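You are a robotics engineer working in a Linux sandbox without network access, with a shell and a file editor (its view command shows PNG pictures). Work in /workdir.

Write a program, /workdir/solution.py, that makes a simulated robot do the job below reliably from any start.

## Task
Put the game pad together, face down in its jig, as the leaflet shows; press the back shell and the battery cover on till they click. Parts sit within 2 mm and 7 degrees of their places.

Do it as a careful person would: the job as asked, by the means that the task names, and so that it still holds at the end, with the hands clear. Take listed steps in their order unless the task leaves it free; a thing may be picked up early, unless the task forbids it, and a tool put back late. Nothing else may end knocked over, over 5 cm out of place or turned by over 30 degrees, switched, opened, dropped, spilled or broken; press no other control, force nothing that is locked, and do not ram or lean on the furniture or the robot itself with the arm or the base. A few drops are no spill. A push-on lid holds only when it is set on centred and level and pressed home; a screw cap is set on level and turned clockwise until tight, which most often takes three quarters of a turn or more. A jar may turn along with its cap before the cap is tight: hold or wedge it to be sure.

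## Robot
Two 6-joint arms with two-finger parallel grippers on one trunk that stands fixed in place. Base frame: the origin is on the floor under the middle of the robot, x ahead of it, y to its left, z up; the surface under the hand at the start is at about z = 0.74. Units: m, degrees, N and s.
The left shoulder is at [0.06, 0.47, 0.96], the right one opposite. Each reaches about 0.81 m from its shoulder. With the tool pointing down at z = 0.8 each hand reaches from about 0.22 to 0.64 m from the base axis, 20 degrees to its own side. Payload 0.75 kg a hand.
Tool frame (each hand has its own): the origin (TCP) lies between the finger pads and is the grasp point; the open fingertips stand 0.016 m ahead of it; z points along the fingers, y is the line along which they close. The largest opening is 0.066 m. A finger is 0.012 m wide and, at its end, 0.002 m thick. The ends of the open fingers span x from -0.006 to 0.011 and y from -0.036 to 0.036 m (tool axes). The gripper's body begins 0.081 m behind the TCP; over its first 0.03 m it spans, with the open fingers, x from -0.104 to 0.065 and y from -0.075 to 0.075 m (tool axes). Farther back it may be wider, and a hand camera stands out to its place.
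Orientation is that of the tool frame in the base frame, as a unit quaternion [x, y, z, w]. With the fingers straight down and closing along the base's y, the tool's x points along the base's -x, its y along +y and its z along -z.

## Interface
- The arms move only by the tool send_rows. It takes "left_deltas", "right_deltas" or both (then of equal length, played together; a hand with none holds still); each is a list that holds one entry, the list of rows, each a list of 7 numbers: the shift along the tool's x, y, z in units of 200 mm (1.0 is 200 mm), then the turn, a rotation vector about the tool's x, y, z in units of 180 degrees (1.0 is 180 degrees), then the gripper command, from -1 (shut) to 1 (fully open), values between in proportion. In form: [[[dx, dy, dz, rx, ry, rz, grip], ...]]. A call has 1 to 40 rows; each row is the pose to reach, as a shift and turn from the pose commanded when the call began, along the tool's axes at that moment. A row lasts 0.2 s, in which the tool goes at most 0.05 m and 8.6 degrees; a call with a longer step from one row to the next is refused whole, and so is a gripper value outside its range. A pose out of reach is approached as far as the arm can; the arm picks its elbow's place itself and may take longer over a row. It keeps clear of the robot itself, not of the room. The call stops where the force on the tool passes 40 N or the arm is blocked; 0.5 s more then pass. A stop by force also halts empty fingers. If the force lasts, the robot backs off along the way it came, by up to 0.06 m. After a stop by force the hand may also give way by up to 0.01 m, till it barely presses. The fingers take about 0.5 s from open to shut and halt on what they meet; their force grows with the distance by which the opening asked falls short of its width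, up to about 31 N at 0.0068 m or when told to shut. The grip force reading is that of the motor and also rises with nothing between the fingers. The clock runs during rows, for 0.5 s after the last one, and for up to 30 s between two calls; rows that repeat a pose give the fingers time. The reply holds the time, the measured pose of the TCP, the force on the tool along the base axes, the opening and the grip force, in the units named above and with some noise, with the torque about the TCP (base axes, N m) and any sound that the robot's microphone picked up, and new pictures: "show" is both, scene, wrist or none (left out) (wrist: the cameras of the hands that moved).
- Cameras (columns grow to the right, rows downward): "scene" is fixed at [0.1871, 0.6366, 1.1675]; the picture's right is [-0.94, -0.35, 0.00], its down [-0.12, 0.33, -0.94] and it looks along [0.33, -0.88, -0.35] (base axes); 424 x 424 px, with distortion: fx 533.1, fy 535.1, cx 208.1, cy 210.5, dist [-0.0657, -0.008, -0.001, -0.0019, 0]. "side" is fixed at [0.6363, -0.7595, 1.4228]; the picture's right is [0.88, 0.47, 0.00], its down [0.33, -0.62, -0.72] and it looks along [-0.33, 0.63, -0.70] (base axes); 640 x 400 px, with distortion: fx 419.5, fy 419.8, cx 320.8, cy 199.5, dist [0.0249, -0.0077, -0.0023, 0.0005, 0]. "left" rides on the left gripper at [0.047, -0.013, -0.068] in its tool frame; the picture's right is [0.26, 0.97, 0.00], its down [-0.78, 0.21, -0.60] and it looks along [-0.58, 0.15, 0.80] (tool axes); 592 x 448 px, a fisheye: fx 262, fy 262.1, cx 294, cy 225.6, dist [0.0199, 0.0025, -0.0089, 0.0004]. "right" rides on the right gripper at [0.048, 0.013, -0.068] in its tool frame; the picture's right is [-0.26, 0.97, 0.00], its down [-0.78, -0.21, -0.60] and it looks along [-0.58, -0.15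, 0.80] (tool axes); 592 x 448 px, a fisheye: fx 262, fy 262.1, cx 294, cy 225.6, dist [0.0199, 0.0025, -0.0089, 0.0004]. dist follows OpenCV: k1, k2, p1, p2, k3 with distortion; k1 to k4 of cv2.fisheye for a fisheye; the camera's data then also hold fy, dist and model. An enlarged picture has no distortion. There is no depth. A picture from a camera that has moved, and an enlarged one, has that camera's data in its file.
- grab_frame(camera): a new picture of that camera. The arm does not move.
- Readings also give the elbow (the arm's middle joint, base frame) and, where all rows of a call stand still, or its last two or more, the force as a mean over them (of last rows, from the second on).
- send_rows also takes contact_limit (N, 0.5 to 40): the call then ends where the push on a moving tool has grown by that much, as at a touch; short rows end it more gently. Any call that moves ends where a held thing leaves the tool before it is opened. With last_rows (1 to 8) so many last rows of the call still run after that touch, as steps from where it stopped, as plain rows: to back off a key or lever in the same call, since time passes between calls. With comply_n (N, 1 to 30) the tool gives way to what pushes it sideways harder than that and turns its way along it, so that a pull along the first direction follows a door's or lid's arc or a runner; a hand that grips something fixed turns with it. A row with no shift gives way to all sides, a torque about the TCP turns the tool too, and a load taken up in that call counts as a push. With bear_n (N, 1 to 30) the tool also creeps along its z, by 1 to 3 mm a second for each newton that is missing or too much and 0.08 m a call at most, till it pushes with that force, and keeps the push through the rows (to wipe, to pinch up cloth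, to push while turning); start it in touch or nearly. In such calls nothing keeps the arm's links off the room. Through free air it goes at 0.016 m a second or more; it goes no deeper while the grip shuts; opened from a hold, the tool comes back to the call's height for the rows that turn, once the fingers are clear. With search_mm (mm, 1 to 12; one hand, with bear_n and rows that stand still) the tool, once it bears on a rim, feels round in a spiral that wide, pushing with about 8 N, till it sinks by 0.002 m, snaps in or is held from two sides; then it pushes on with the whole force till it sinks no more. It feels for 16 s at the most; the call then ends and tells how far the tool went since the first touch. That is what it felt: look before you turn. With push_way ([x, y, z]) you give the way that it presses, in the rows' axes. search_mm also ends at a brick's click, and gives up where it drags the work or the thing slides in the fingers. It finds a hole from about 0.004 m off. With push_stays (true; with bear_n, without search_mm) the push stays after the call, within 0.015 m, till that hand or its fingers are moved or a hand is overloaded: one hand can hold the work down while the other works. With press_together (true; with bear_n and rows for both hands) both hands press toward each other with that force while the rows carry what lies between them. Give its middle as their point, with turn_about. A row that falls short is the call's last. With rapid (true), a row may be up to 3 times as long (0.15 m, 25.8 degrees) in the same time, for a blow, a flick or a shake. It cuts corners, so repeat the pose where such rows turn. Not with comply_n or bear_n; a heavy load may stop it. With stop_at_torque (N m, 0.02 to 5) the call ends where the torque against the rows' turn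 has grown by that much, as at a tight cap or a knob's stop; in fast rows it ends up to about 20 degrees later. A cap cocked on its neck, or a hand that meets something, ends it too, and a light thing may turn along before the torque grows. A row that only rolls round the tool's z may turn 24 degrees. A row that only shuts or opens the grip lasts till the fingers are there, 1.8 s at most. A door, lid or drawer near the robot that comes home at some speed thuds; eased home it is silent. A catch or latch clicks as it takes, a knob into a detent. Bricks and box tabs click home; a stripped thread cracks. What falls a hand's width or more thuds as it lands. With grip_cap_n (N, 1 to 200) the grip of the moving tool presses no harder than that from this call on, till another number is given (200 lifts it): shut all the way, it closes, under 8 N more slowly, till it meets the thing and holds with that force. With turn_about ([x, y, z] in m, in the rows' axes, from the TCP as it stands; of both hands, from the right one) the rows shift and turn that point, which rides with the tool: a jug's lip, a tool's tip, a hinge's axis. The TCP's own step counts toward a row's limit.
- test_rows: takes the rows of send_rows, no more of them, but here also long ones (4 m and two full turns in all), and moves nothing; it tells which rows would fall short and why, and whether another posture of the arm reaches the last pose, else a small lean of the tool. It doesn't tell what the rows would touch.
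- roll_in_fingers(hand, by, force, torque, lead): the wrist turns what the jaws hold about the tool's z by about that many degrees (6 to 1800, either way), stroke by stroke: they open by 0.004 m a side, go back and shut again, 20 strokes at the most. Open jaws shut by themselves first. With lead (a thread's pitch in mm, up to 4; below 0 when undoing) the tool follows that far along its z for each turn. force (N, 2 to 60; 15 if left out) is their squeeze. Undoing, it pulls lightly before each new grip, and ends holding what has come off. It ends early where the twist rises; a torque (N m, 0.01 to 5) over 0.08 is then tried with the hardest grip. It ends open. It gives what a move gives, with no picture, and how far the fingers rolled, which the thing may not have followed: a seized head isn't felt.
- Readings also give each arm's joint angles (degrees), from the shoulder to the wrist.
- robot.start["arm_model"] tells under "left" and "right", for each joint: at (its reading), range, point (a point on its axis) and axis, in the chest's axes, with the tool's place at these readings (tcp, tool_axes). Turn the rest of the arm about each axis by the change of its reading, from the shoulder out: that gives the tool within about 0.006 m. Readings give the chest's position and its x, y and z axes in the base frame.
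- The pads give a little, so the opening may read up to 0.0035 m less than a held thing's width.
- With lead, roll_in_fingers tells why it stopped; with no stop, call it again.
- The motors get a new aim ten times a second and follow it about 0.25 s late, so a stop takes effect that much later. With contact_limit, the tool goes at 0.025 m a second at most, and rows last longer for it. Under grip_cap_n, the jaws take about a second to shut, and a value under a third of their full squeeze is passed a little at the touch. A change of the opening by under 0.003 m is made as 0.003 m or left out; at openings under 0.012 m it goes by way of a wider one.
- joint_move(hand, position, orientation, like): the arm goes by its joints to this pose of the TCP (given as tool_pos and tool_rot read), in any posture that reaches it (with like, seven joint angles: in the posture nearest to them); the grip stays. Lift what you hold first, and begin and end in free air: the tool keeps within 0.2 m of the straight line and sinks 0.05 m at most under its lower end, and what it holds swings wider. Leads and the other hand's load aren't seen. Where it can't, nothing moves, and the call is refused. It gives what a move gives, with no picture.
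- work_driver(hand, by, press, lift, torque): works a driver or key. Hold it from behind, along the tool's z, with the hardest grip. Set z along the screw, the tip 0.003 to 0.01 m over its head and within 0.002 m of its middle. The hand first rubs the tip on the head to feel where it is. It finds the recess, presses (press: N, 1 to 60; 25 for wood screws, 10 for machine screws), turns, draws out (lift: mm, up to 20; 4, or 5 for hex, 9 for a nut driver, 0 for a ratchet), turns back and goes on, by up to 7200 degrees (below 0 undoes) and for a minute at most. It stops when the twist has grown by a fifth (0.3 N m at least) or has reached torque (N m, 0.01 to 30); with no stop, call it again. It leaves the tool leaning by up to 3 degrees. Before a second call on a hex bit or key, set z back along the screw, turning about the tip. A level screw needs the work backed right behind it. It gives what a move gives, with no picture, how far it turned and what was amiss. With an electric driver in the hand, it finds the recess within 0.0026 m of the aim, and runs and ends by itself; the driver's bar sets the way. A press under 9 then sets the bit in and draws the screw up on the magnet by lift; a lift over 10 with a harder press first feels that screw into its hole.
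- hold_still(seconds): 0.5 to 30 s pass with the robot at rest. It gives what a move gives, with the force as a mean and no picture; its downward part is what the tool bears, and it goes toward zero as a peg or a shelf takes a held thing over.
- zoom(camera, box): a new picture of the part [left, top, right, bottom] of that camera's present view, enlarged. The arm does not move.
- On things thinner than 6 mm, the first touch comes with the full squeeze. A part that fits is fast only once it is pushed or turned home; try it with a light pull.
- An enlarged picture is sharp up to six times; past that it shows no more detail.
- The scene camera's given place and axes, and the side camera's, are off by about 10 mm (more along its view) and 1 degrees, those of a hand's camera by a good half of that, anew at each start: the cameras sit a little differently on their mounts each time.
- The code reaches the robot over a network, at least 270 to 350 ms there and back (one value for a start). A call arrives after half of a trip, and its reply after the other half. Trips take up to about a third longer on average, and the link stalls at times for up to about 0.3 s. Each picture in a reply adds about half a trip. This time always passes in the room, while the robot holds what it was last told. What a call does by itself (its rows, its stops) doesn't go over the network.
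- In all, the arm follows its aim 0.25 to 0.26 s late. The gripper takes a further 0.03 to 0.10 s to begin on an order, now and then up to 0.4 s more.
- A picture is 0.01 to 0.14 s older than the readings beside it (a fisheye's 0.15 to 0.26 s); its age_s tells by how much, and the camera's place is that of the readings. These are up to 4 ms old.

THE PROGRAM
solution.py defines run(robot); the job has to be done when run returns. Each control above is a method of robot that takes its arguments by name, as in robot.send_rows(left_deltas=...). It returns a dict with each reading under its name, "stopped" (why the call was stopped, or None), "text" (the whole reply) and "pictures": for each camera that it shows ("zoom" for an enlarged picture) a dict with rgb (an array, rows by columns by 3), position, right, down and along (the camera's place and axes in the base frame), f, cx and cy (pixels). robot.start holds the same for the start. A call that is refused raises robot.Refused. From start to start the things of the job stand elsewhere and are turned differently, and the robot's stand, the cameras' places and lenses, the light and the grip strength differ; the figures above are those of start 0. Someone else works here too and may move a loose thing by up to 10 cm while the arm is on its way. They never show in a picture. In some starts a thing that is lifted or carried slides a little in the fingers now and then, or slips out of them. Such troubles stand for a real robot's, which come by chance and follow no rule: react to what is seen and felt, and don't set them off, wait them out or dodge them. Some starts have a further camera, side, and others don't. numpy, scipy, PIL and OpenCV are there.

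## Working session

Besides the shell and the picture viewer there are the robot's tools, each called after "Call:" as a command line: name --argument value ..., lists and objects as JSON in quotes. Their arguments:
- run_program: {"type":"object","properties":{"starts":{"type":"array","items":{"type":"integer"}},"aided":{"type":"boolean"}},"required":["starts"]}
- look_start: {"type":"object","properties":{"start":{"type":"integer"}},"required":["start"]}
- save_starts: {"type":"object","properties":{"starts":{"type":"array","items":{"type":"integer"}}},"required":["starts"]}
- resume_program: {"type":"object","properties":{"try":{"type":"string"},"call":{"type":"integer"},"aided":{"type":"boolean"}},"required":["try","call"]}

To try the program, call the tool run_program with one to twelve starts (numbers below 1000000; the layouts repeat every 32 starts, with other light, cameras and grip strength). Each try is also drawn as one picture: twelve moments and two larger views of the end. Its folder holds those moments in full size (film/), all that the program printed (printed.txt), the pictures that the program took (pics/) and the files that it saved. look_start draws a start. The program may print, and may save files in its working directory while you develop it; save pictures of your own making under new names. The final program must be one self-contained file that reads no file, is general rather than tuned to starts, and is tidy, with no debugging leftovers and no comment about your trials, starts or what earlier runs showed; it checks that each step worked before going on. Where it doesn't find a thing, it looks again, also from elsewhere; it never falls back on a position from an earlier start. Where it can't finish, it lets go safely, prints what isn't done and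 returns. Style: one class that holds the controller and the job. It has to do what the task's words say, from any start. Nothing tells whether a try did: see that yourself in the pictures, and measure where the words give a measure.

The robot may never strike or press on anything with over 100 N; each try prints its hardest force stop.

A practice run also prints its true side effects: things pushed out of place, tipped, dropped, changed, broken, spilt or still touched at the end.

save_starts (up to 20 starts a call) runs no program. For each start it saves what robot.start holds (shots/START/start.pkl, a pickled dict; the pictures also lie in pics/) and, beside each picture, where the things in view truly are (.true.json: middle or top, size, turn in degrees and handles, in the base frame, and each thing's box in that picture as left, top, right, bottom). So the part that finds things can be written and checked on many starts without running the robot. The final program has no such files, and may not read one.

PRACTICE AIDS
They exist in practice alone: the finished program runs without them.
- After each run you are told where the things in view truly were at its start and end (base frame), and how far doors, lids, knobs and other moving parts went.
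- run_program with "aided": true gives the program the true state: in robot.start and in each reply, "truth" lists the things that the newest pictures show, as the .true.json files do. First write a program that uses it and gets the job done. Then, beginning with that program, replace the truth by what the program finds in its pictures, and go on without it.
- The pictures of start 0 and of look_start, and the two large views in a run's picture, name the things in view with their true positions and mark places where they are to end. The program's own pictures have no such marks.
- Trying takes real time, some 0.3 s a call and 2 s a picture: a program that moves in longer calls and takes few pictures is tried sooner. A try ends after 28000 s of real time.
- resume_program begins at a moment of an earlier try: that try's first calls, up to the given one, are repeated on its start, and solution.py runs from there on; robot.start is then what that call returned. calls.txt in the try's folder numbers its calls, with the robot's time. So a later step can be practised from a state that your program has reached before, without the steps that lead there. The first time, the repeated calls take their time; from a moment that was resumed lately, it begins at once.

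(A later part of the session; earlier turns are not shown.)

Call:
run_program --starts '[647,651,653,655,656,658,660,661,662,663,667,670]'

```text
start 647: the program ran to its end; ended at 845 s after 358 calls; force stops 0; side effects: none; picture: runs/087_start647/film.png
truly, at the start (base frame, m): orange pad button middle [0.505, 0.112, 0.746], turned 178.0 degrees; cream pad button middle [0.333, -0.236, 0.746], turned 41.0 degrees; cream pad button middle [0.391, -0.04, 0.746], turned -168.0 degrees; orange pad button middle [0.603, -0.141, 0.746], turned -92.0 degrees; direction key middle [0.398, 0.035, 0.746], turned -11.0 degrees; start key strip middle [0.334, -0.078, 0.745], turned 116.0 degrees; contact rubber middle [0.371, 0.192, 0.756], turned -92.0 degrees; contact rubber middle [0.368, 0.116, 0.756], turned -92.0 degrees; pad circuit board middle [0.43, 0.152, 0.758], turned -92.0 degrees; battery pack middle [0.57, -0.021, 0.744], turned 65.0 degrees; back shell middle [0.403, -0.306, 0.749], turned -13.0 degrees; battery cover middle [0.527, -0.188, 0.746], turned 88.0 degrees; ribbed rest middle [0.4, 0.153, 0.747], turned -92.0 degrees; front shell middle [0.475, -0.05, 0.759], turned -90.0 degrees; yellow lead middle [0.372, 0.431, 0.743]; yellow plug middle [0.484, 0.397, 0.746], turned -90.0 degrees
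truly, at the end (base frame, m): orange pad button middle [0.475, -0.08, 0.753], turned 132.0 degrees; cream pad button middle [0.487, -0.092, 0.753], turned 143.0 degrees; cream pad button middle [0.475, -0.104, 0.753], turned -141.0 degrees; orange pad button middle [0.463, -0.092, 0.753], turned -32.0 degrees; direction key middle [0.475, -0.008, 0.753], turned 0.0 degrees; start key strip middle [0.469, -0.05, 0.753], turned 90.0 degrees; contact rubber middle [0.474, -0.008, 0.761], turned -180.0 degrees; contact rubber middle [0.475, -0.092, 0.761], turned -90.0 degrees; pad circuit board middle [0.474, -0.05, 0.766], turned -90.0 degrees; battery pack middle [0.475, -0.05, 0.778], turned 90.0 degrees; back shell middle [0.475, -0.05, 0.768], turned 90.0 degrees; battery cover middle [0.475, -0.05, 0.779], turned 90.0 degrees; polish bottle middle [0.3, -0.432, 0.776], turned -95.0 degrees; alcohol bottle middle [0.375, -0.432, 0.783], turned -80.0 degrees; yellow lead middle [0.372, 0.431, 0.743]; swab tube middle [0.455, -0.431, 0.783], turned -85.0 degrees
The game pad is assembled.

start 651: the program ran to its end; ended at 920 s after 389 calls; force stops 0; side effects: none; picture: runs/087_start651/film.png
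truly, at the start (base frame, m): orange pad button middle [0.402, 0.014, 0.746], turned -110.0 degrees; cream pad button middle [0.288, -0.069, 0.746], turned -142.0 degrees; cream pad button middle [0.362, -0.046, 0.746], turned 33.0 degrees; orange pad button middle [0.439, -0.158, 0.746], turned -93.0 degrees; direction key middle [0.59, 0.014, 0.746], turned -89.0 degrees; start key strip middle [0.336, 0.031, 0.745], turned 95.0 degrees; contact rubber middle [0.52, 0.249, 0.756], turned -99.0 degrees; contact rubber middle [0.508, 0.174, 0.756], turned -99.0 degrees; pad circuit board middle [0.574, 0.202, 0.758], turned -99.0 degrees; battery pack middle [0.357, 0.126, 0.744], turned 141.0 degrees; back shell middle [0.564, -0.205, 0.749], turned 90.0 degrees; battery cover middle [0.348, -0.14, 0.746], turned 107.0 degrees; front shell middle [0.475, 0.0, 0.759], turned -90.0 degrees; alcohol bottle middle [0.375, -0.382, 0.783], turned -80.0 degrees; polish bottle middle [0.3, -0.382, 0.776], turned -95.0 degrees; swab tube middle [0.455, -0.381, 0.783], turned -85.0 degrees
truly, at the end (base frame, m): orange pad button middle [0.463, -0.042, 0.753], turned -92.0 degrees; cream pad button middle [0.487, -0.042, 0.753], turned 164.0 degrees; cream pad button middle [0.475, -0.054, 0.753], turned 33.0 degrees; orange pad button middle [0.475, -0.03, 0.753], turned -153.0 degrees; direction key middle [0.475, 0.042, 0.753], turned 180.0 degrees; start key strip middle [0.469, 0.0, 0.753], turned 90.0 degrees; contact rubber middle [0.475, 0.042, 0.761], turned 180.0 degrees; contact rubber middle [0.475, -0.042, 0.761], turned -89.0 degrees; pad circuit board middle [0.475, 0.0, 0.766], turned -90.0 degrees; battery pack middle [0.475, 0.0, 0.778], turned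 -91.0 degrees; back shell middle [0.475, 0.0, 0.768], turned 90.0 degrees; battery cover middle [0.475, 0.0, 0.779], turned 90.0 degrees; polish bottle middle [0.3, -0.382, 0.776], turned -95.0 degrees; alcohol bottle middle [0.375, -0.382, 0.783], turned -80.0 degrees; swab tube middle [0.455, -0.381, 0.783], turned -85.0 degrees; yellow lead middle [0.372, 0.481, 0.743]
The game pad is assembled.

start 653: the program ran to its end; ended at 935 s after 366 calls; force stops 0; side effects: none; picture: runs/087_start653/film.png
truly, at the start (base frame, m): orange pad button middle [0.378, -0.192, 0.746], turned -76.0 degrees; cream pad button middle [0.42, -0.101, 0.746], turned -58.0 degrees; cream pad button middle [0.55, -0.13, 0.746], turned 39.0 degrees; orange pad button middle [0.366, -0.227, 0.746], turned 64.0 degrees; direction key middle [0.384, 0.195, 0.746], turned 92.0 degrees; start key strip middle [0.37, 0.06, 0.745], turned -18.0 degrees; contact rubber middle [0.539, 0.24, 0.756], turned -90.0 degrees; contact rubber middle [0.54, 0.164, 0.756], turned -90.0 degrees; pad circuit board middle [0.601, 0.202, 0.758], turned -90.0 degrees; battery pack middle [0.551, -0.189, 0.744], turned -25.0 degrees; back shell middle [0.579, -0.282, 0.749], turned 11.0 degrees; battery cover middle [0.345, -0.058, 0.746], turned 67.0 degrees; polish bottle middle [0.35, -0.382, 0.776], turned -95.0 degrees; front shell middle [0.525, 0.0, 0.759], turned -90.0 degrees; alcohol bottle middle [0.425, -0.382, 0.783], turned -80.0 degrees; ribbed rest middle [0.571, 0.202, 0.747], turned -90.0 degrees
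truly, at the end (base frame, m): orange pad button middle [0.513, -0.042, 0.753], turned -30.0 degrees; cream pad button middle [0.537, -0.042, 0.753], turned 19.0 degrees; cream pad button middle [0.525, -0.054, 0.753], turned 68.0 degrees; orange pad button middle [0.525, -0.03, 0.753], turned 111.0 degrees; direction key middle [0.525, 0.042, 0.753], turned -179.0 degrees; start key strip middle [0.519, 0.0, 0.753], turned 89.0 degrees; contact rubber middle [0.524, 0.043, 0.761], turned -180.0 degrees; contact rubber middle [0.525, -0.042, 0.761], turned -90.0 degrees; pad circuit board middle [0.525, 0.001, 0.766], turned -90.0 degrees; battery pack middle [0.525, 0.0, 0.778], turned 90.0 degrees; back shell middle [0.525, 0.0, 0.768], turned 90.0 degrees; battery cover middle [0.525, 0.0, 0.779], turned 90.0 degrees; polish bottle middle [0.35, -0.382, 0.776], turned -95.0 degrees; alcohol bottle middle [0.425, -0.382, 0.783], turned -80.0 degrees; swab tube middle [0.505, -0.381, 0.783], turned -85.0 degrees; yellow lead middle [0.422, 0.481, 0.743]
The game pad is assembled.

start 655: the program ran to its end; ended at 868 s after 378 calls; force stops 0; side effects: none; picture: runs/087_start655/film.png
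truly, at the start (base frame, m): orange pad button middle [0.561, -0.173, 0.746], turned 59.0 degrees; cream pad button middle [0.405, -0.086, 0.746], turned -166.0 degrees; cream pad button middle [0.573, -0.092, 0.746], turned -138.0 degrees; orange pad button middle [0.546, -0.242, 0.746], turned 14.0 degrees; direction key middle [0.376, -0.274, 0.746], turned 27.0 degrees; start key strip middle [0.45, -0.421, 0.745], turned -110.0 degrees; contact rubber middle [0.491, 0.111, 0.756], turned -81.0 degrees; contact rubber middle [0.503, 0.036, 0.756], turned -81.0 degrees; pad circuit board middle [0.557, 0.083, 0.758], turned -81.0 degrees; battery pack middle [0.354, -0.126, 0.744], turned 31.0 degrees; back shell middle [0.563, -0.366, 0.749], turned -83.0 degrees; battery cover middle [0.452, -0.284, 0.746], turned -85.0 degrees; swab tube middle [0.455, -0.531, 0.783], turned -85.0 degrees; alcohol bottle middle [0.375, -0.532, 0.783], turned -80.0 degrees; contact spray can middle [0.535, -0.53, 0.792], turned -105.0 degrees; polish bottle middle [0.3, -0.532, 0.776], turned -95.0 degrees
truly, at the end (base frame, m): orange pad button middle [0.463, -0.192, 0.753], turned 55.0 degrees; cream pad button middle [0.487, -0.192, 0.753], turned 114.0 degrees; cream pad button middle [0.475, -0.204, 0.753], turned -93.0 degrees; orange pad button middle [0.475, -0.18, 0.753], turned -1.0 degrees; direction key middle [0.475, -0.108, 0.753], turned -1.0 degrees; start key strip middle [0.469, -0.15, 0.753], turned -90.0 degrees; contact rubber middle [0.475, -0.108, 0.761], turned 0.0 degrees; contact rubber middle [0.475, -0.192, 0.761], turned -90.0 degrees; pad circuit board middle [0.475, -0.15, 0.766], turned -90.0 degrees; battery pack middle [0.476, -0.15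, 0.778], turned 90.0 degrees; back shell middle [0.475, -0.15, 0.768], turned -90.0 degrees; battery cover middle [0.475, -0.15, 0.779], turned -90.0 degrees; yellow lead middle [0.372, 0.331, 0.743]; yellow plug middle [0.484, 0.297, 0.746], turned -90.0 degrees; polish bottle middle [0.3, -0.532, 0.776], turned -95.0 degrees; alcohol bottle middle [0.375, -0.532, 0.783], turned -80.0 degrees
The game pad is assembled.

start 656: the program ran to its end; ended at 972 s after 409 calls; force stops 0; side effects: none; picture: runs/087_start656/film.png
truly, at the start (base frame, m): orange pad button middle [0.404, -0.115, 0.746], turned 150.0 degrees; cream pad button middle [0.401, -0.319, 0.746], turned -113.0 degrees; cream pad button middle [0.457, -0.123, 0.746], turned 173.0 degrees; orange pad button middle [0.641, -0.308, 0.746], turned -73.0 degrees; direction key middle [0.374, 0.063, 0.746], turned 73.0 degrees; start key strip middle [0.636, 0.088, 0.745], turned 120.0 degrees; contact rubber middle [0.502, 0.223, 0.756], turned -97.0 degrees; contact rubber middle [0.492, 0.148, 0.756], turned -97.0 degrees; pad circuit board middle [0.557, 0.178, 0.758], turned -97.0 degrees; battery pack middle [0.44, 0.026, 0.744], turned 58.0 degrees; back shell middle [0.521, -0.271, 0.749], turned 178.0 degrees; battery cover middle [0.381, -0.238, 0.746], turned 28.0 degrees; alcohol bottle middle [0.425, -0.432, 0.783], turned -80.0 degrees; polish bottle middle [0.35, -0.432, 0.776], turned -95.0 degrees; swab tube middle [0.505, -0.431, 0.783], turned -85.0 degrees; contact spray can middle [0.585, -0.43, 0.792], turned -105.0 degrees
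truly, at the end (base frame, m): orange pad button middle [0.525, -0.08, 0.753], turned 76.0 degrees; cream pad button middle [0.525, -0.104, 0.753], turned -170.0 degrees; orange pad button middle [0.513, -0.092, 0.753], turned -16.0 degrees; direction key middle [0.525, -0.008, 0.753], turned 89.0 degrees; start key strip middle [0.519, -0.05, 0.753], turned 90.0 degrees; contact rubber middle [0.525, -0.092, 0.761], turned -90.0 degrees; contact rubber middle [0.525, -0.008, 0.761], turned 0.0 degrees; pad circuit board middle [0.525, -0.05, 0.766], turned -90.0 degrees; battery pack middle [0.525, -0.05, 0.778], turned 90.0 degrees; back shell middle [0.525, -0.05, 0.768], turned -90.0 degrees; battery cover middle [0.525, -0.05, 0.779], turned -90.0 degrees; polish bottle middle [0.35, -0.432, 0.776], turned -95.0 degrees; alcohol bottle middle [0.425, -0.432, 0.783], turned -80.0 degrees; yellow lead middle [0.422, 0.431, 0.743]; swab tube middle [0.505, -0.431, 0.783], turned -85.0 degrees; yellow plug middle [0.534, 0.397, 0.746], turned -90.0 degrees
The game pad is assembled.

start 658: the program ran to its end; ended at 870 s after 364 calls; force stops 0; side effects: none; picture: runs/087_start658/film.png
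truly, at the start (base frame, m): orange pad button middle [0.582, -0.133, 0.746], turned -52.0 degrees; cream pad button middle [0.334, -0.252, 0.746], turned 161.0 degrees; cream pad button middle [0.374, -0.039, 0.746], turned -28.0 degrees; orange pad button middle [0.304, -0.274, 0.746], turned 4.0 degrees; direction key middle [0.396, -0.206, 0.746], turned -167.0 degrees; start key strip middle [0.289, -0.088, 0.745], turned 107.0 degrees; contact rubber middle [0.43, 0.142, 0.756], turned -118.0 degrees; contact rubber middle [0.395, 0.075, 0.756], turned -118.0 degrees; pad circuit board middle [0.466, 0.08, 0.758], turned -118.0 degrees; battery pack middle [0.382, -0.138, 0.744], turned 122.0 degrees; back shell middle [0.521, -0.352, 0.749], turned 94.0 degrees; battery cover middle [0.312, -0.163, 0.746], turned 103.0 degrees; ribbed rest middle [0.44, 0.094, 0.747], turned -118.0 degrees; front shell middle [0.475, -0.15, 0.759], turned -90.0 degrees; swab tube middle [0.455, -0.531, 0.783], turned -85.0 degrees; alcohol bottle middle [0.375, -0.532, 0.783], turned -80.0 degrees
truly, at the end (base frame, m): orange pad button middle [0.463, -0.192, 0.753], turned -7.0 degrees; cream pad button middle [0.487, -0.192, 0.753], turned 70.0 degrees; cream pad button middle [0.475, -0.204, 0.753], turned 0.0 degrees; orange pad button middle [0.475, -0.18, 0.753], turned -26.0 degrees; direction key middle [0.475, -0.108, 0.753], turned -180.0 degrees; start key strip middle [0.469, -0.15, 0.753], turned 90.0 degrees; contact rubber middle [0.476, -0.192, 0.761], turned -90.0 degrees; contact rubber middle [0.475, -0.108, 0.761], turned 180.0 degrees; pad circuit board middle [0.475, -0.15, 0.766], turned -90.0 degrees; battery pack middle [0.475, -0.15,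 0.778], turned 90.0 degrees; back shell middle [0.475, -0.15, 0.768], turned 90.0 degrees; battery cover middle [0.475, -0.15, 0.779], turned 90.0 degrees; yellow lead middle [0.372, 0.331, 0.743]; polish bottle middle [0.3, -0.532, 0.776], turned -95.0 degrees; yellow plug middle [0.484, 0.297, 0.746], turned -90.0 degrees; yellow plug middle [0.49, 0.363, 0.746], turned -90.0 degrees
The game pad is assembled.

start 660: the program ran to its end; ended at 1040 s after 429 calls; force stops 0; side effects: none; picture: runs/087_start660/film.png
truly, at the start (base frame, m): orange pad button middle [0.57, -0.248, 0.746], turned 61.0 degrees; cream pad button middle [0.394, -0.191, 0.746], turned -117.0 degrees; cream pad button middle [0.4, -0.064, 0.746], turned -55.0 degrees; orange pad button middle [0.459, -0.258, 0.746], turned 16.0 degrees; direction key middle [0.437, 0.125, 0.746], turned -152.0 degrees; start key strip middle [0.342, -0.033, 0.745], turned 71.0 degrees; contact rubber middle [0.533, 0.188, 0.756], turned -78.0 degrees; contact rubber middle [0.548, 0.114, 0.756], turned -78.0 degrees; pad circuit board middle [0.6, 0.163, 0.758], turned -78.0 degrees; battery pack middle [0.405, -0.121, 0.744], turned 7.0 degrees; back shell middle [0.527, -0.341, 0.749], turned -166.0 degrees; battery cover middle [0.613, -0.187, 0.746], turned -18.0 degrees; ribbed rest middle [0.571, 0.157, 0.747], turned -78.0 degrees; front shell middle [0.525, -0.1, 0.759], turned -90.0 degrees; yellow lead middle [0.422, 0.381, 0.743]; polish bottle middle [0.35, -0.482, 0.776], turned -95.0 degrees
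truly, at the end (base frame, m): orange pad button middle [0.513, -0.142, 0.753], turned 105.0 degrees; cream pad button middle [0.537, -0.142, 0.753], turned -115.0 degrees; cream pad button middle [0.525, -0.154, 0.753], turned -85.0 degrees; orange pad button middle [0.525, -0.13, 0.753], turned 2.0 degrees; direction key middle [0.525, -0.058, 0.753], turned 180.0 degrees; start key strip middle [0.519, -0.1, 0.753], turned 91.0 degrees; contact rubber middle [0.525, -0.058, 0.761], turned -180.0 degrees; contact rubber middle [0.525, -0.142, 0.761], turned -90.0 degrees; pad circuit board middle [0.525, -0.1, 0.766], turned -90.0 degrees; battery pack middle [0.525, -0.1, 0.778], turned -90.0 degrees; back shell middle [0.525, -0.1, 0.768], turned -90.0 degrees; battery cover middle [0.525, -0.1, 0.779], turned -90.0 degrees; polish bottle middle [0.35, -0.482, 0.776], turned -95.0 degrees; yellow lead middle [0.422, 0.381, 0.743]; alcohol bottle middle [0.425, -0.482, 0.783], turned -80.0 degrees; swab tube middle [0.505, -0.481, 0.783], turned -85.0 degrees
The game pad is assembled.

start 661: the program ran to its end; ended at 913 s after 387 calls; force stops 0; side effects: none; picture: runs/087_start661/film.png
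truly, at the start (base frame, m): orange pad button middle [0.323, -0.335, 0.746], turned -100.0 degrees; cream pad button middle [0.318, -0.132, 0.746], turned -75.0 degrees; cream pad button middle [0.589, -0.068, 0.746], turned 164.0 degrees; orange pad button middle [0.304, -0.089, 0.746], turned 93.0 degrees; direction key middle [0.369, 0.072, 0.746], turned 91.0 degrees; start key strip middle [0.379, -0.091, 0.745], turned -78.0 degrees; contact rubber middle [0.505, 0.099, 0.756], turned -94.0 degrees; contact rubber middle [0.499, 0.023, 0.756], turned -94.0 degrees; pad circuit board middle [0.563, 0.056, 0.758], turned -94.0 degrees; battery pack middle [0.39, -0.293, 0.744], turned -137.0 degrees; back shell middle [0.438, -0.407, 0.749], turned -165.0 degrees; battery cover middle [0.307, -0.014, 0.746], turned -97.0 degrees; ribbed rest middle [0.533, 0.059, 0.747], turned -94.0 degrees; swab tube middle [0.455, -0.531, 0.783], turned -85.0 degrees; contact spray can middle [0.535, -0.53, 0.792], turned -105.0 degrees; front shell middle [0.475, -0.15, 0.759], turned -90.0 degrees
truly, at the end (base frame, m): orange pad button middle [0.463, -0.192, 0.753], turned -102.0 degrees; cream pad button middle [0.486, -0.192, 0.753], turned -165.0 degrees; cream pad button middle [0.475, -0.204, 0.753], turned 103.0 degrees; orange pad button middle [0.475, -0.18, 0.753], turned 45.0 degrees; direction key middle [0.475, -0.108, 0.753], turned 90.0 degrees; start key strip middle [0.469, -0.15, 0.753], turned -90.0 degrees; contact rubber middle [0.475, -0.108, 0.761], turned 180.0 degrees; contact rubber middle [0.475, -0.192, 0.761], turned -90.0 degrees; pad circuit board middle [0.475, -0.15, 0.766], turned -90.0 degrees; battery pack middle [0.475,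 -0.15, 0.778], turned -90.0 degrees; back shell middle [0.475, -0.15, 0.768], turned -90.0 degrees; battery cover middle [0.475, -0.15, 0.779], turned -90.0 degrees; yellow lead middle [0.372, 0.331, 0.743]; yellow plug middle [0.484, 0.297, 0.746], turned -90.0 degrees; yellow plug middle [0.49, 0.363, 0.746], turned -90.0 degrees; polish bottle middle [0.3, -0.532, 0.776], turned -95.0 degrees
The game pad is assembled.

start 662: the program ran to its end; ended at 1028 s after 416 calls; force stops 0; side effects: none; picture: runs/087_start662/film.png
truly, at the start (base frame, m): orange pad button middle [0.384, -0.114, 0.746], turned 148.0 degrees; cream pad button middle [0.418, -0.18, 0.746], turned 81.0 degrees; cream pad button middle [0.591, -0.122, 0.746], turned -111.0 degrees; orange pad button middle [0.586, -0.05, 0.746], turned 37.0 degrees; direction key middle [0.442, 0.163, 0.746], turned -34.0 degrees; start key strip middle [0.41, -0.036, 0.745], turned -121.0 degrees; contact rubber middle [0.565, 0.23, 0.756], turned -90.0 degrees; contact rubber middle [0.565, 0.154, 0.756], turned -90.0 degrees; pad circuit board middle [0.626, 0.192, 0.758], turned -90.0 degrees; battery pack middle [0.427, 0.046, 0.744], turned -49.0 degrees; back shell middle [0.499, -0.211, 0.749], turned 72.0 degrees; battery cover middle [0.63, 0.046, 0.746], turned 135.0 degrees; front shell middle [0.525, 0.0, 0.759], turned -90.0 degrees; ribbed rest middle [0.596, 0.192, 0.747], turned -90.0 degrees; polish bottle middle [0.35, -0.382, 0.776], turned -95.0 degrees; alcohol bottle middle [0.425, -0.382, 0.783], turned -80.0 degrees
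truly, at the end (base frame, m): orange pad button middle [0.525, -0.03, 0.753], turned 56.0 degrees; cream pad button middle [0.537, -0.042, 0.753], turned 165.0 degrees; cream pad button middle [0.525, -0.054, 0.753], turned -79.0 degrees; orange pad button middle [0.513, -0.042, 0.753], turned 63.0 degrees; direction key middle [0.525, 0.042, 0.753], turned -90.0 degrees; start key strip middle [0.519, 0.0, 0.753], turned -91.0 degrees; contact rubber middle [0.525, -0.042, 0.761], turned -90.0 degrees; contact rubber middle [0.526, 0.042, 0.761], turned 180.0 degrees; pad circuit board middle [0.525, 0.0, 0.762], turned 90.0 degrees; battery pack middle [0.525, 0.0, 0.778], turned -91.0 degrees; back shell middle [0.525, 0.0, 0.768], turned 89.0 degrees; battery cover middle [0.525, 0.0, 0.779], turned 89.0 degrees; polish bottle middle [0.35, -0.382, 0.776], turned -95.0 degrees; alcohol bottle middle [0.425, -0.382, 0.783], turned -80.0 degrees; swab tube middle [0.505, -0.381, 0.783], turned -85.0 degrees; yellow lead middle [0.422, 0.481, 0.743]
The game pad is assembled.

start 663: the program ran to its end; ended at 885 s after 346 calls; force stops 0; side effects: none; picture: runs/087_start663/film.png
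truly, at the start (base frame, m): orange pad button middle [0.324, -0.15, 0.746], turned 2.0 degrees; cream pad button middle [0.498, -0.176, 0.746], turned 80.0 degrees; cream pad button middle [0.444, -0.251, 0.746], turned -143.0 degrees; orange pad button middle [0.361, -0.105, 0.746], turned -148.0 degrees; direction key middle [0.338, 0.063, 0.746], turned -65.0 degrees; start key strip middle [0.345, -0.222, 0.745], turned -122.0 degrees; contact rubber middle [0.474, 0.299, 0.756], turned -93.0 degrees; contact rubber middle [0.47, 0.223, 0.756], turned -93.0 degrees; pad circuit board middle [0.533, 0.257, 0.758], turned -93.0 degrees; battery pack middle [0.344, 0.233, 0.744], turned 89.0 degrees; back shell middle [0.558, -0.228, 0.749], turned -87.0 degrees; battery cover middle [0.363, 0.141, 0.746], turned 153.0 degrees; front shell middle [0.475, 0.0, 0.759], turned -90.0 degrees; alcohol bottle middle [0.375, -0.382, 0.783], turned -80.0 degrees; polish bottle middle [0.3, -0.382, 0.776], turned -95.0 degrees; swab tube middle [0.455, -0.381, 0.783], turned -85.0 degrees
truly, at the end (base frame, m): orange pad button middle [0.463, -0.042, 0.753], turned 62.0 degrees; cream pad button middle [0.475, -0.054, 0.753], turned 109.0 degrees; cream pad button middle [0.487, -0.042, 0.753], turned -46.0 degrees; orange pad button middle [0.475, -0.03, 0.753], turned -148.0 degrees; direction key middle [0.475, 0.042, 0.753], turned -90.0 degrees; start key strip middle [0.469, 0.0, 0.753], turned -90.0 degrees; contact rubber middle [0.474, 0.042, 0.761], turned 180.0 degrees; contact rubber middle [0.475, -0.042, 0.761], turned -90.0 degrees; pad circuit board middle [0.474, 0.0, 0.766], turned -90.0 degrees; battery pack middle [0.475, 0.0, 0.778], turned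 -90.0 degrees; back shell middle [0.475, 0.0, 0.768], turned -90.0 degrees; battery cover middle [0.475, 0.0, 0.779], turned -90.0 degrees; polish bottle middle [0.3, -0.382, 0.776], turned -95.0 degrees; alcohol bottle middle [0.375, -0.382, 0.783], turned -80.0 degrees; swab tube middle [0.455, -0.381, 0.783], turned -85.0 degrees; yellow lead middle [0.372, 0.481, 0.743]
The game pad is assembled.

start 667: the program ran to its end; ended at 922 s after 372 calls; force stops 0; side effects: none; picture: runs/087_start667/film.png
truly, at the start (base frame, m): orange pad button middle [0.62, 0.107, 0.746], turned 65.0 degrees; cream pad button middle [0.446, 0.021, 0.746], turned -4.0 degrees; cream pad button middle [0.369, -0.144, 0.746], turned -55.0 degrees; orange pad button middle [0.605, -0.115, 0.746], turned 97.0 degrees; direction key middle [0.426, -0.063, 0.746], turned 175.0 degrees; start key strip middle [0.355, 0.126, 0.745], turned 67.0 degrees; contact rubber middle [0.464, 0.276, 0.756], turned -113.0 degrees; contact rubber middle [0.435, 0.205, 0.756], turned -113.0 degrees; pad circuit board middle [0.505, 0.217, 0.758], turned -113.0 degrees; battery pack middle [0.458, -0.157, 0.744], turned 41.0 degrees; back shell middle [0.577, -0.219, 0.749], turned -75.0 degrees; battery cover middle [0.622, -0.045, 0.746], turned 153.0 degrees; ribbed rest middle [0.478, 0.229, 0.747], turned -113.0 degrees; front shell middle [0.525, 0.0, 0.759], turned -90.0 degrees; yellow lead middle [0.422, 0.481, 0.743]; yellow plug middle [0.534, 0.447, 0.746], turned -90.0 degrees
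truly, at the end (base frame, m): orange pad button middle [0.513, -0.042, 0.753], turned 51.0 degrees; cream pad button middle [0.525, -0.054, 0.753], turned -1.0 degrees; cream pad button middle [0.537, -0.042, 0.753], turned -139.0 degrees; orange pad button middle [0.525, -0.03, 0.753], turned 85.0 degrees; direction key middle [0.525, 0.042, 0.753], turned -179.0 degrees; start key strip middle [0.519, 0.0, 0.753], turned 90.0 degrees; contact rubber middle [0.525, 0.042, 0.761], turned 0.0 degrees; contact rubber middle [0.525, -0.042, 0.761], turned -90.0 degrees; pad circuit board middle [0.524, 0.0, 0.766], turned -90.0 degrees; battery pack middle [0.525, 0.0, 0.778], turned 90.0 degrees; back shell middle [0.525, 0.0, 0.768], turned -90.0 degrees; battery cover middle [0.525, 0.0, 0.779], turned 90.0 degrees; polish bottle middle [0.35, -0.382, 0.776], turned -95.0 degrees; alcohol bottle middle [0.425, -0.382, 0.783], turned -80.0 degrees; swab tube middle [0.505, -0.381, 0.783], turned -85.0 degrees; yellow lead middle [0.422, 0.481, 0.743]
The game pad is assembled.

start 670: the program ran to its end; ended at 882 s after 378 calls; force stops 0; side effects: none; picture: runs/087_start670/film.png
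truly, at the start (base frame, m): orange pad button middle [0.539, -0.005, 0.746], turned -174.0 degrees; cream pad button middle [0.565, 0.089, 0.746], turned 163.0 degrees; cream pad button middle [0.413, -0.018, 0.746], turned 121.0 degrees; orange pad button middle [0.283, -0.191, 0.746], turned -140.0 degrees; direction key middle [0.358, 0.272, 0.746], turned -11.0 degrees; start key strip middle [0.366, 0.323, 0.745], turned -31.0 degrees; contact rubber middle [0.472, 0.315, 0.756], turned -88.0 degrees; contact rubber middle [0.475, 0.239, 0.756], turned -88.0 degrees; pad circuit board middle [0.534, 0.279, 0.758], turned -88.0 degrees; battery pack middle [0.448, -0.142, 0.744], turned 1.0 degrees; back shell middle [0.334, 0.106, 0.749], turned -2.0 degrees; battery cover middle [0.356, 0.022, 0.746], turned 30.0 degrees; ribbed rest middle [0.504, 0.278, 0.747], turned -88.0 degrees; front shell middle [0.475, 0.1, 0.759], turned -90.0 degrees; polish bottle middle [0.3, -0.282, 0.776], turned -95.0 degrees; alcohol bottle middle [0.375, -0.282, 0.783], turned -80.0 degrees
truly, at the end (base frame, m): orange pad button middle [0.463, 0.058, 0.753], turned 125.0 degrees; cream pad button middle [0.475, 0.046, 0.753], turned 104.0 degrees; cream pad button middle [0.487, 0.058, 0.753], turned 133.0 degrees; orange pad button middle [0.475, 0.071, 0.753], turned -81.0 degrees; direction key middle [0.475, 0.142, 0.753], turned -90.0 degrees; start key strip middle [0.469, 0.1, 0.753], turned -90.0 degrees; contact rubber middle [0.475, 0.142, 0.761], turned 180.0 degrees; contact rubber middle [0.475, 0.058, 0.761], turned -90.0 degrees; pad circuit board middle [0.475, 0.1, 0.766], turned -90.0 degrees; battery pack middle [0.475, 0.1, 0.778], turned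 90.0 degrees; back shell middle [0.475, 0.1, 0.768], turned -90.0 degrees; battery cover middle [0.475, 0.1, 0.779], turned 90.0 degrees; polish bottle middle [0.3, -0.282, 0.776], turned -95.0 degrees; alcohol bottle middle [0.375, -0.282, 0.783], turned -80.0 degrees; swab tube middle [0.455, -0.281, 0.783], turned -85.0 degrees; contact spray can middle [0.535, -0.28, 0.792], turned -105.0 degrees
The game pad is assembled.
```

```bash
cd /workdir && cmp core.py solution.py && wc -l core.py && ls runs/087_start662 && ls runs/087_start662/film | head -30 && ls runs/087_start662/pics | wc -l && cat runs/087_start662/printed.txt | head -50
```

```text
1735 core.py
calls.txt
film
film.png
pics
printed.txt
solution.py
00_0s.png
01_45s.png
02_72s.png
03_112s.png
04_160s.png
05_236s.png
06_299s.png
07_433s.png
08_544s.png
09_757s.png
10_893s.png
11_1028s.png
254
The game pad is assembled.
```

View /workdir/runs/087_start662/film.png

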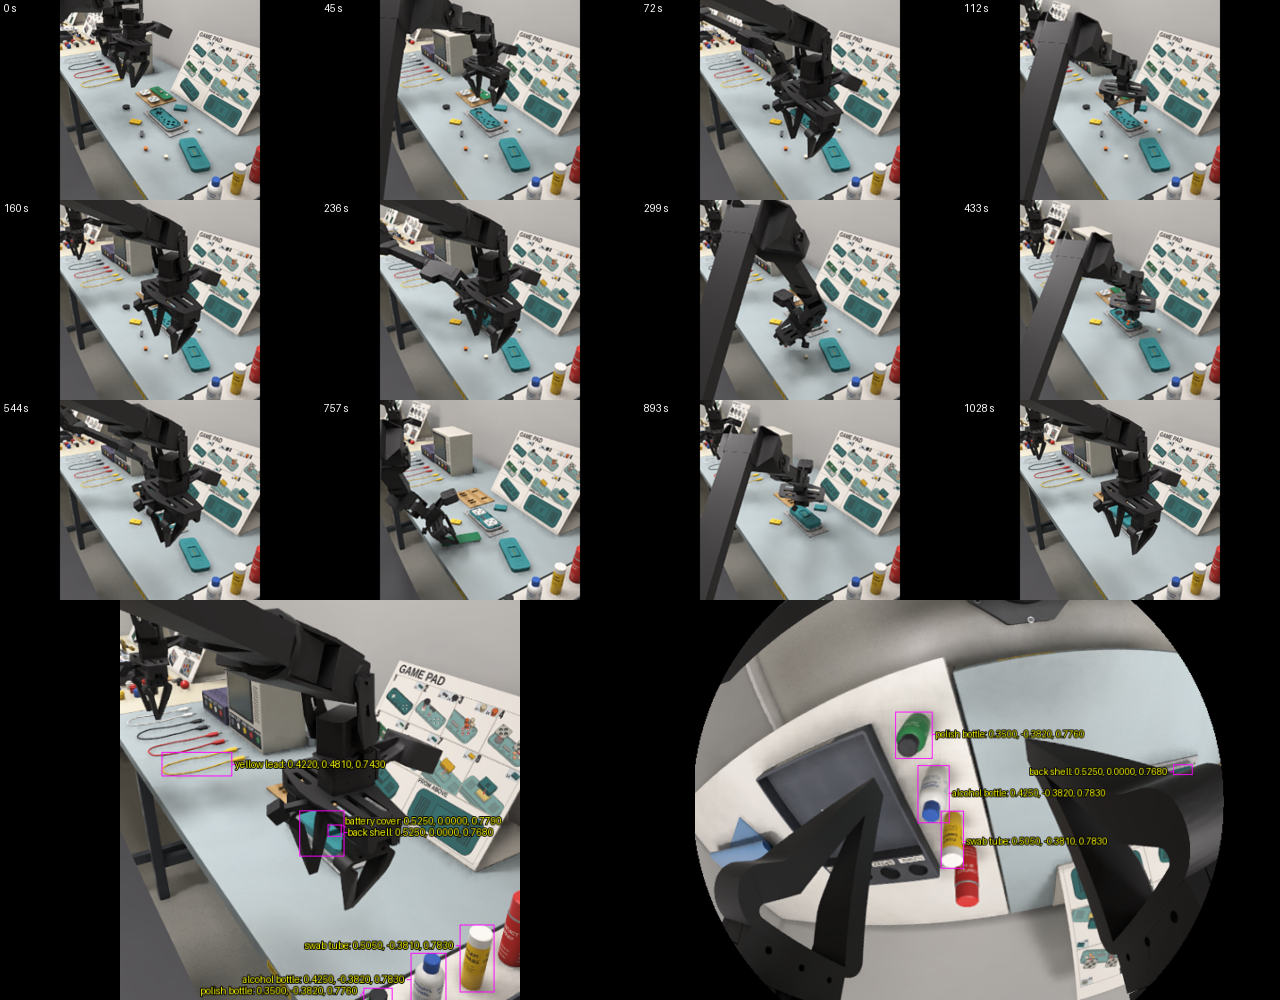

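```bash
cd /workdir && awk '{print $1,$2,$3,$4,$5}' runs/087_start662/calls.txt | sed -n '1,3p' && grep -n "" runs/087_start662/calls.txt | wc -l && awk 'NR%25==0' runs/087_start662/calls.txt | cut -c1-100 && ls runs/087_start662/pics | grep png | tr '\n' ' '
```

```text
1 1.0 s joint_move 
2 4.7 s send_rows 
3 5.8 s joint_move 
416
25 53.0 s grab_frame
50 124.6 s send_rows
75 202.6 s send_rows
100 253.4 s send_rows
125 322.5 s zoom
150 386.9 s zoom
175 441.5 s zoom
200 491.9 s zoom
225 558.0 s send_rows
250 622.3 s send_rows
275 687.3 s send_rows
300 755.2 s send_rows
325 810.8 s send_rows
350 873.0 s send_rows
375 927.2 s send_rows
400 985.8 s send_rows
000_left.png 000_right.png 000_scene.png 000_side.png 008_left.png 010_left.png 013_left.png 015_left.png 019_zoom.png 024_right.png 027_right.png 029_right.png 032_right.png 036_zoom.png 042_left.png 043_zoom.png 046_zoom.png 048_zoom.png 051_zoom.png 053_zoom.png 056_zoom.png 061_right.png 063_zoom.png 066_zoom.png 068_zoom.png 071_zoom.png 073_zoom.png 076_zoom.png 080_zoom.png 083_zoom.png 087_zoom.png 090_zoom.png 097_zoom.png 100_zoom.png 103_zoom.png 105_zoom.png 110_zoom.png 112_zoom.png 121_zoom.png 128_zoom.png 131_zoom.png 135_zoom.png 139_zoom.png 141_zoom.png 146_zoom.png 148_zoom.png 153_zoom.png 156_zoom.png 158_zoom.png 161_zoom.png 167_zoom.png 169_zoom.png 177_zoom.png 180_zoom.png 181_zoom.png 184_zoom.png 186_zoom.png 191_zoom.png 194_zoom.png 197_zoom.png 200_zoom.png 209_zoom.png 210_zoom.png 211_zoom.png 213_zoom.png 215_zoom.png 221_zoom.png 223_zoom.png 227_zoom.png 234_zoom.png 237_zoom.png 238_zoom.png 239_zoom.png 240_zoom.png 243_zoom.png 246_zoom.png 251_zoom.png 253_zoom.png 258_zoom.png 259_zoom.png 263_zoom.png 266_zoom.png 268_zoom.png 270_zoom.png 277_zoom.png 279_zoom.png 286_zoom.png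 288_zoom.png 295_zoom.png 297_zoom.png 304_zoom.png 307_zoom.png 310_zoom.png 312_zoom.png 320_zoom.png 322_zoom.png 331_zoom.png 335_zoom.png 341_zoom.png 343_zoom.png 349_zoom.png 351_zoom.png 359_zoom.png 363_zoom.png 366_zoom.png 377_zoom.png 379_zoom.png 381_zoom.png 386_zoom.png 389_zoom.png 396_zoom.png 399_zoom.png 409_zoom.png 411_zoom.png 413_zoom.png 419_zoom.png 421_zoom.png 429_zoom.png 433_zoom.png 436_zoom.png 438_zoom.png 443_zoom.png 445_zoom.png 452_zoom.png 456_zoom.png 463_zoom.png 465_zoom.png 
```

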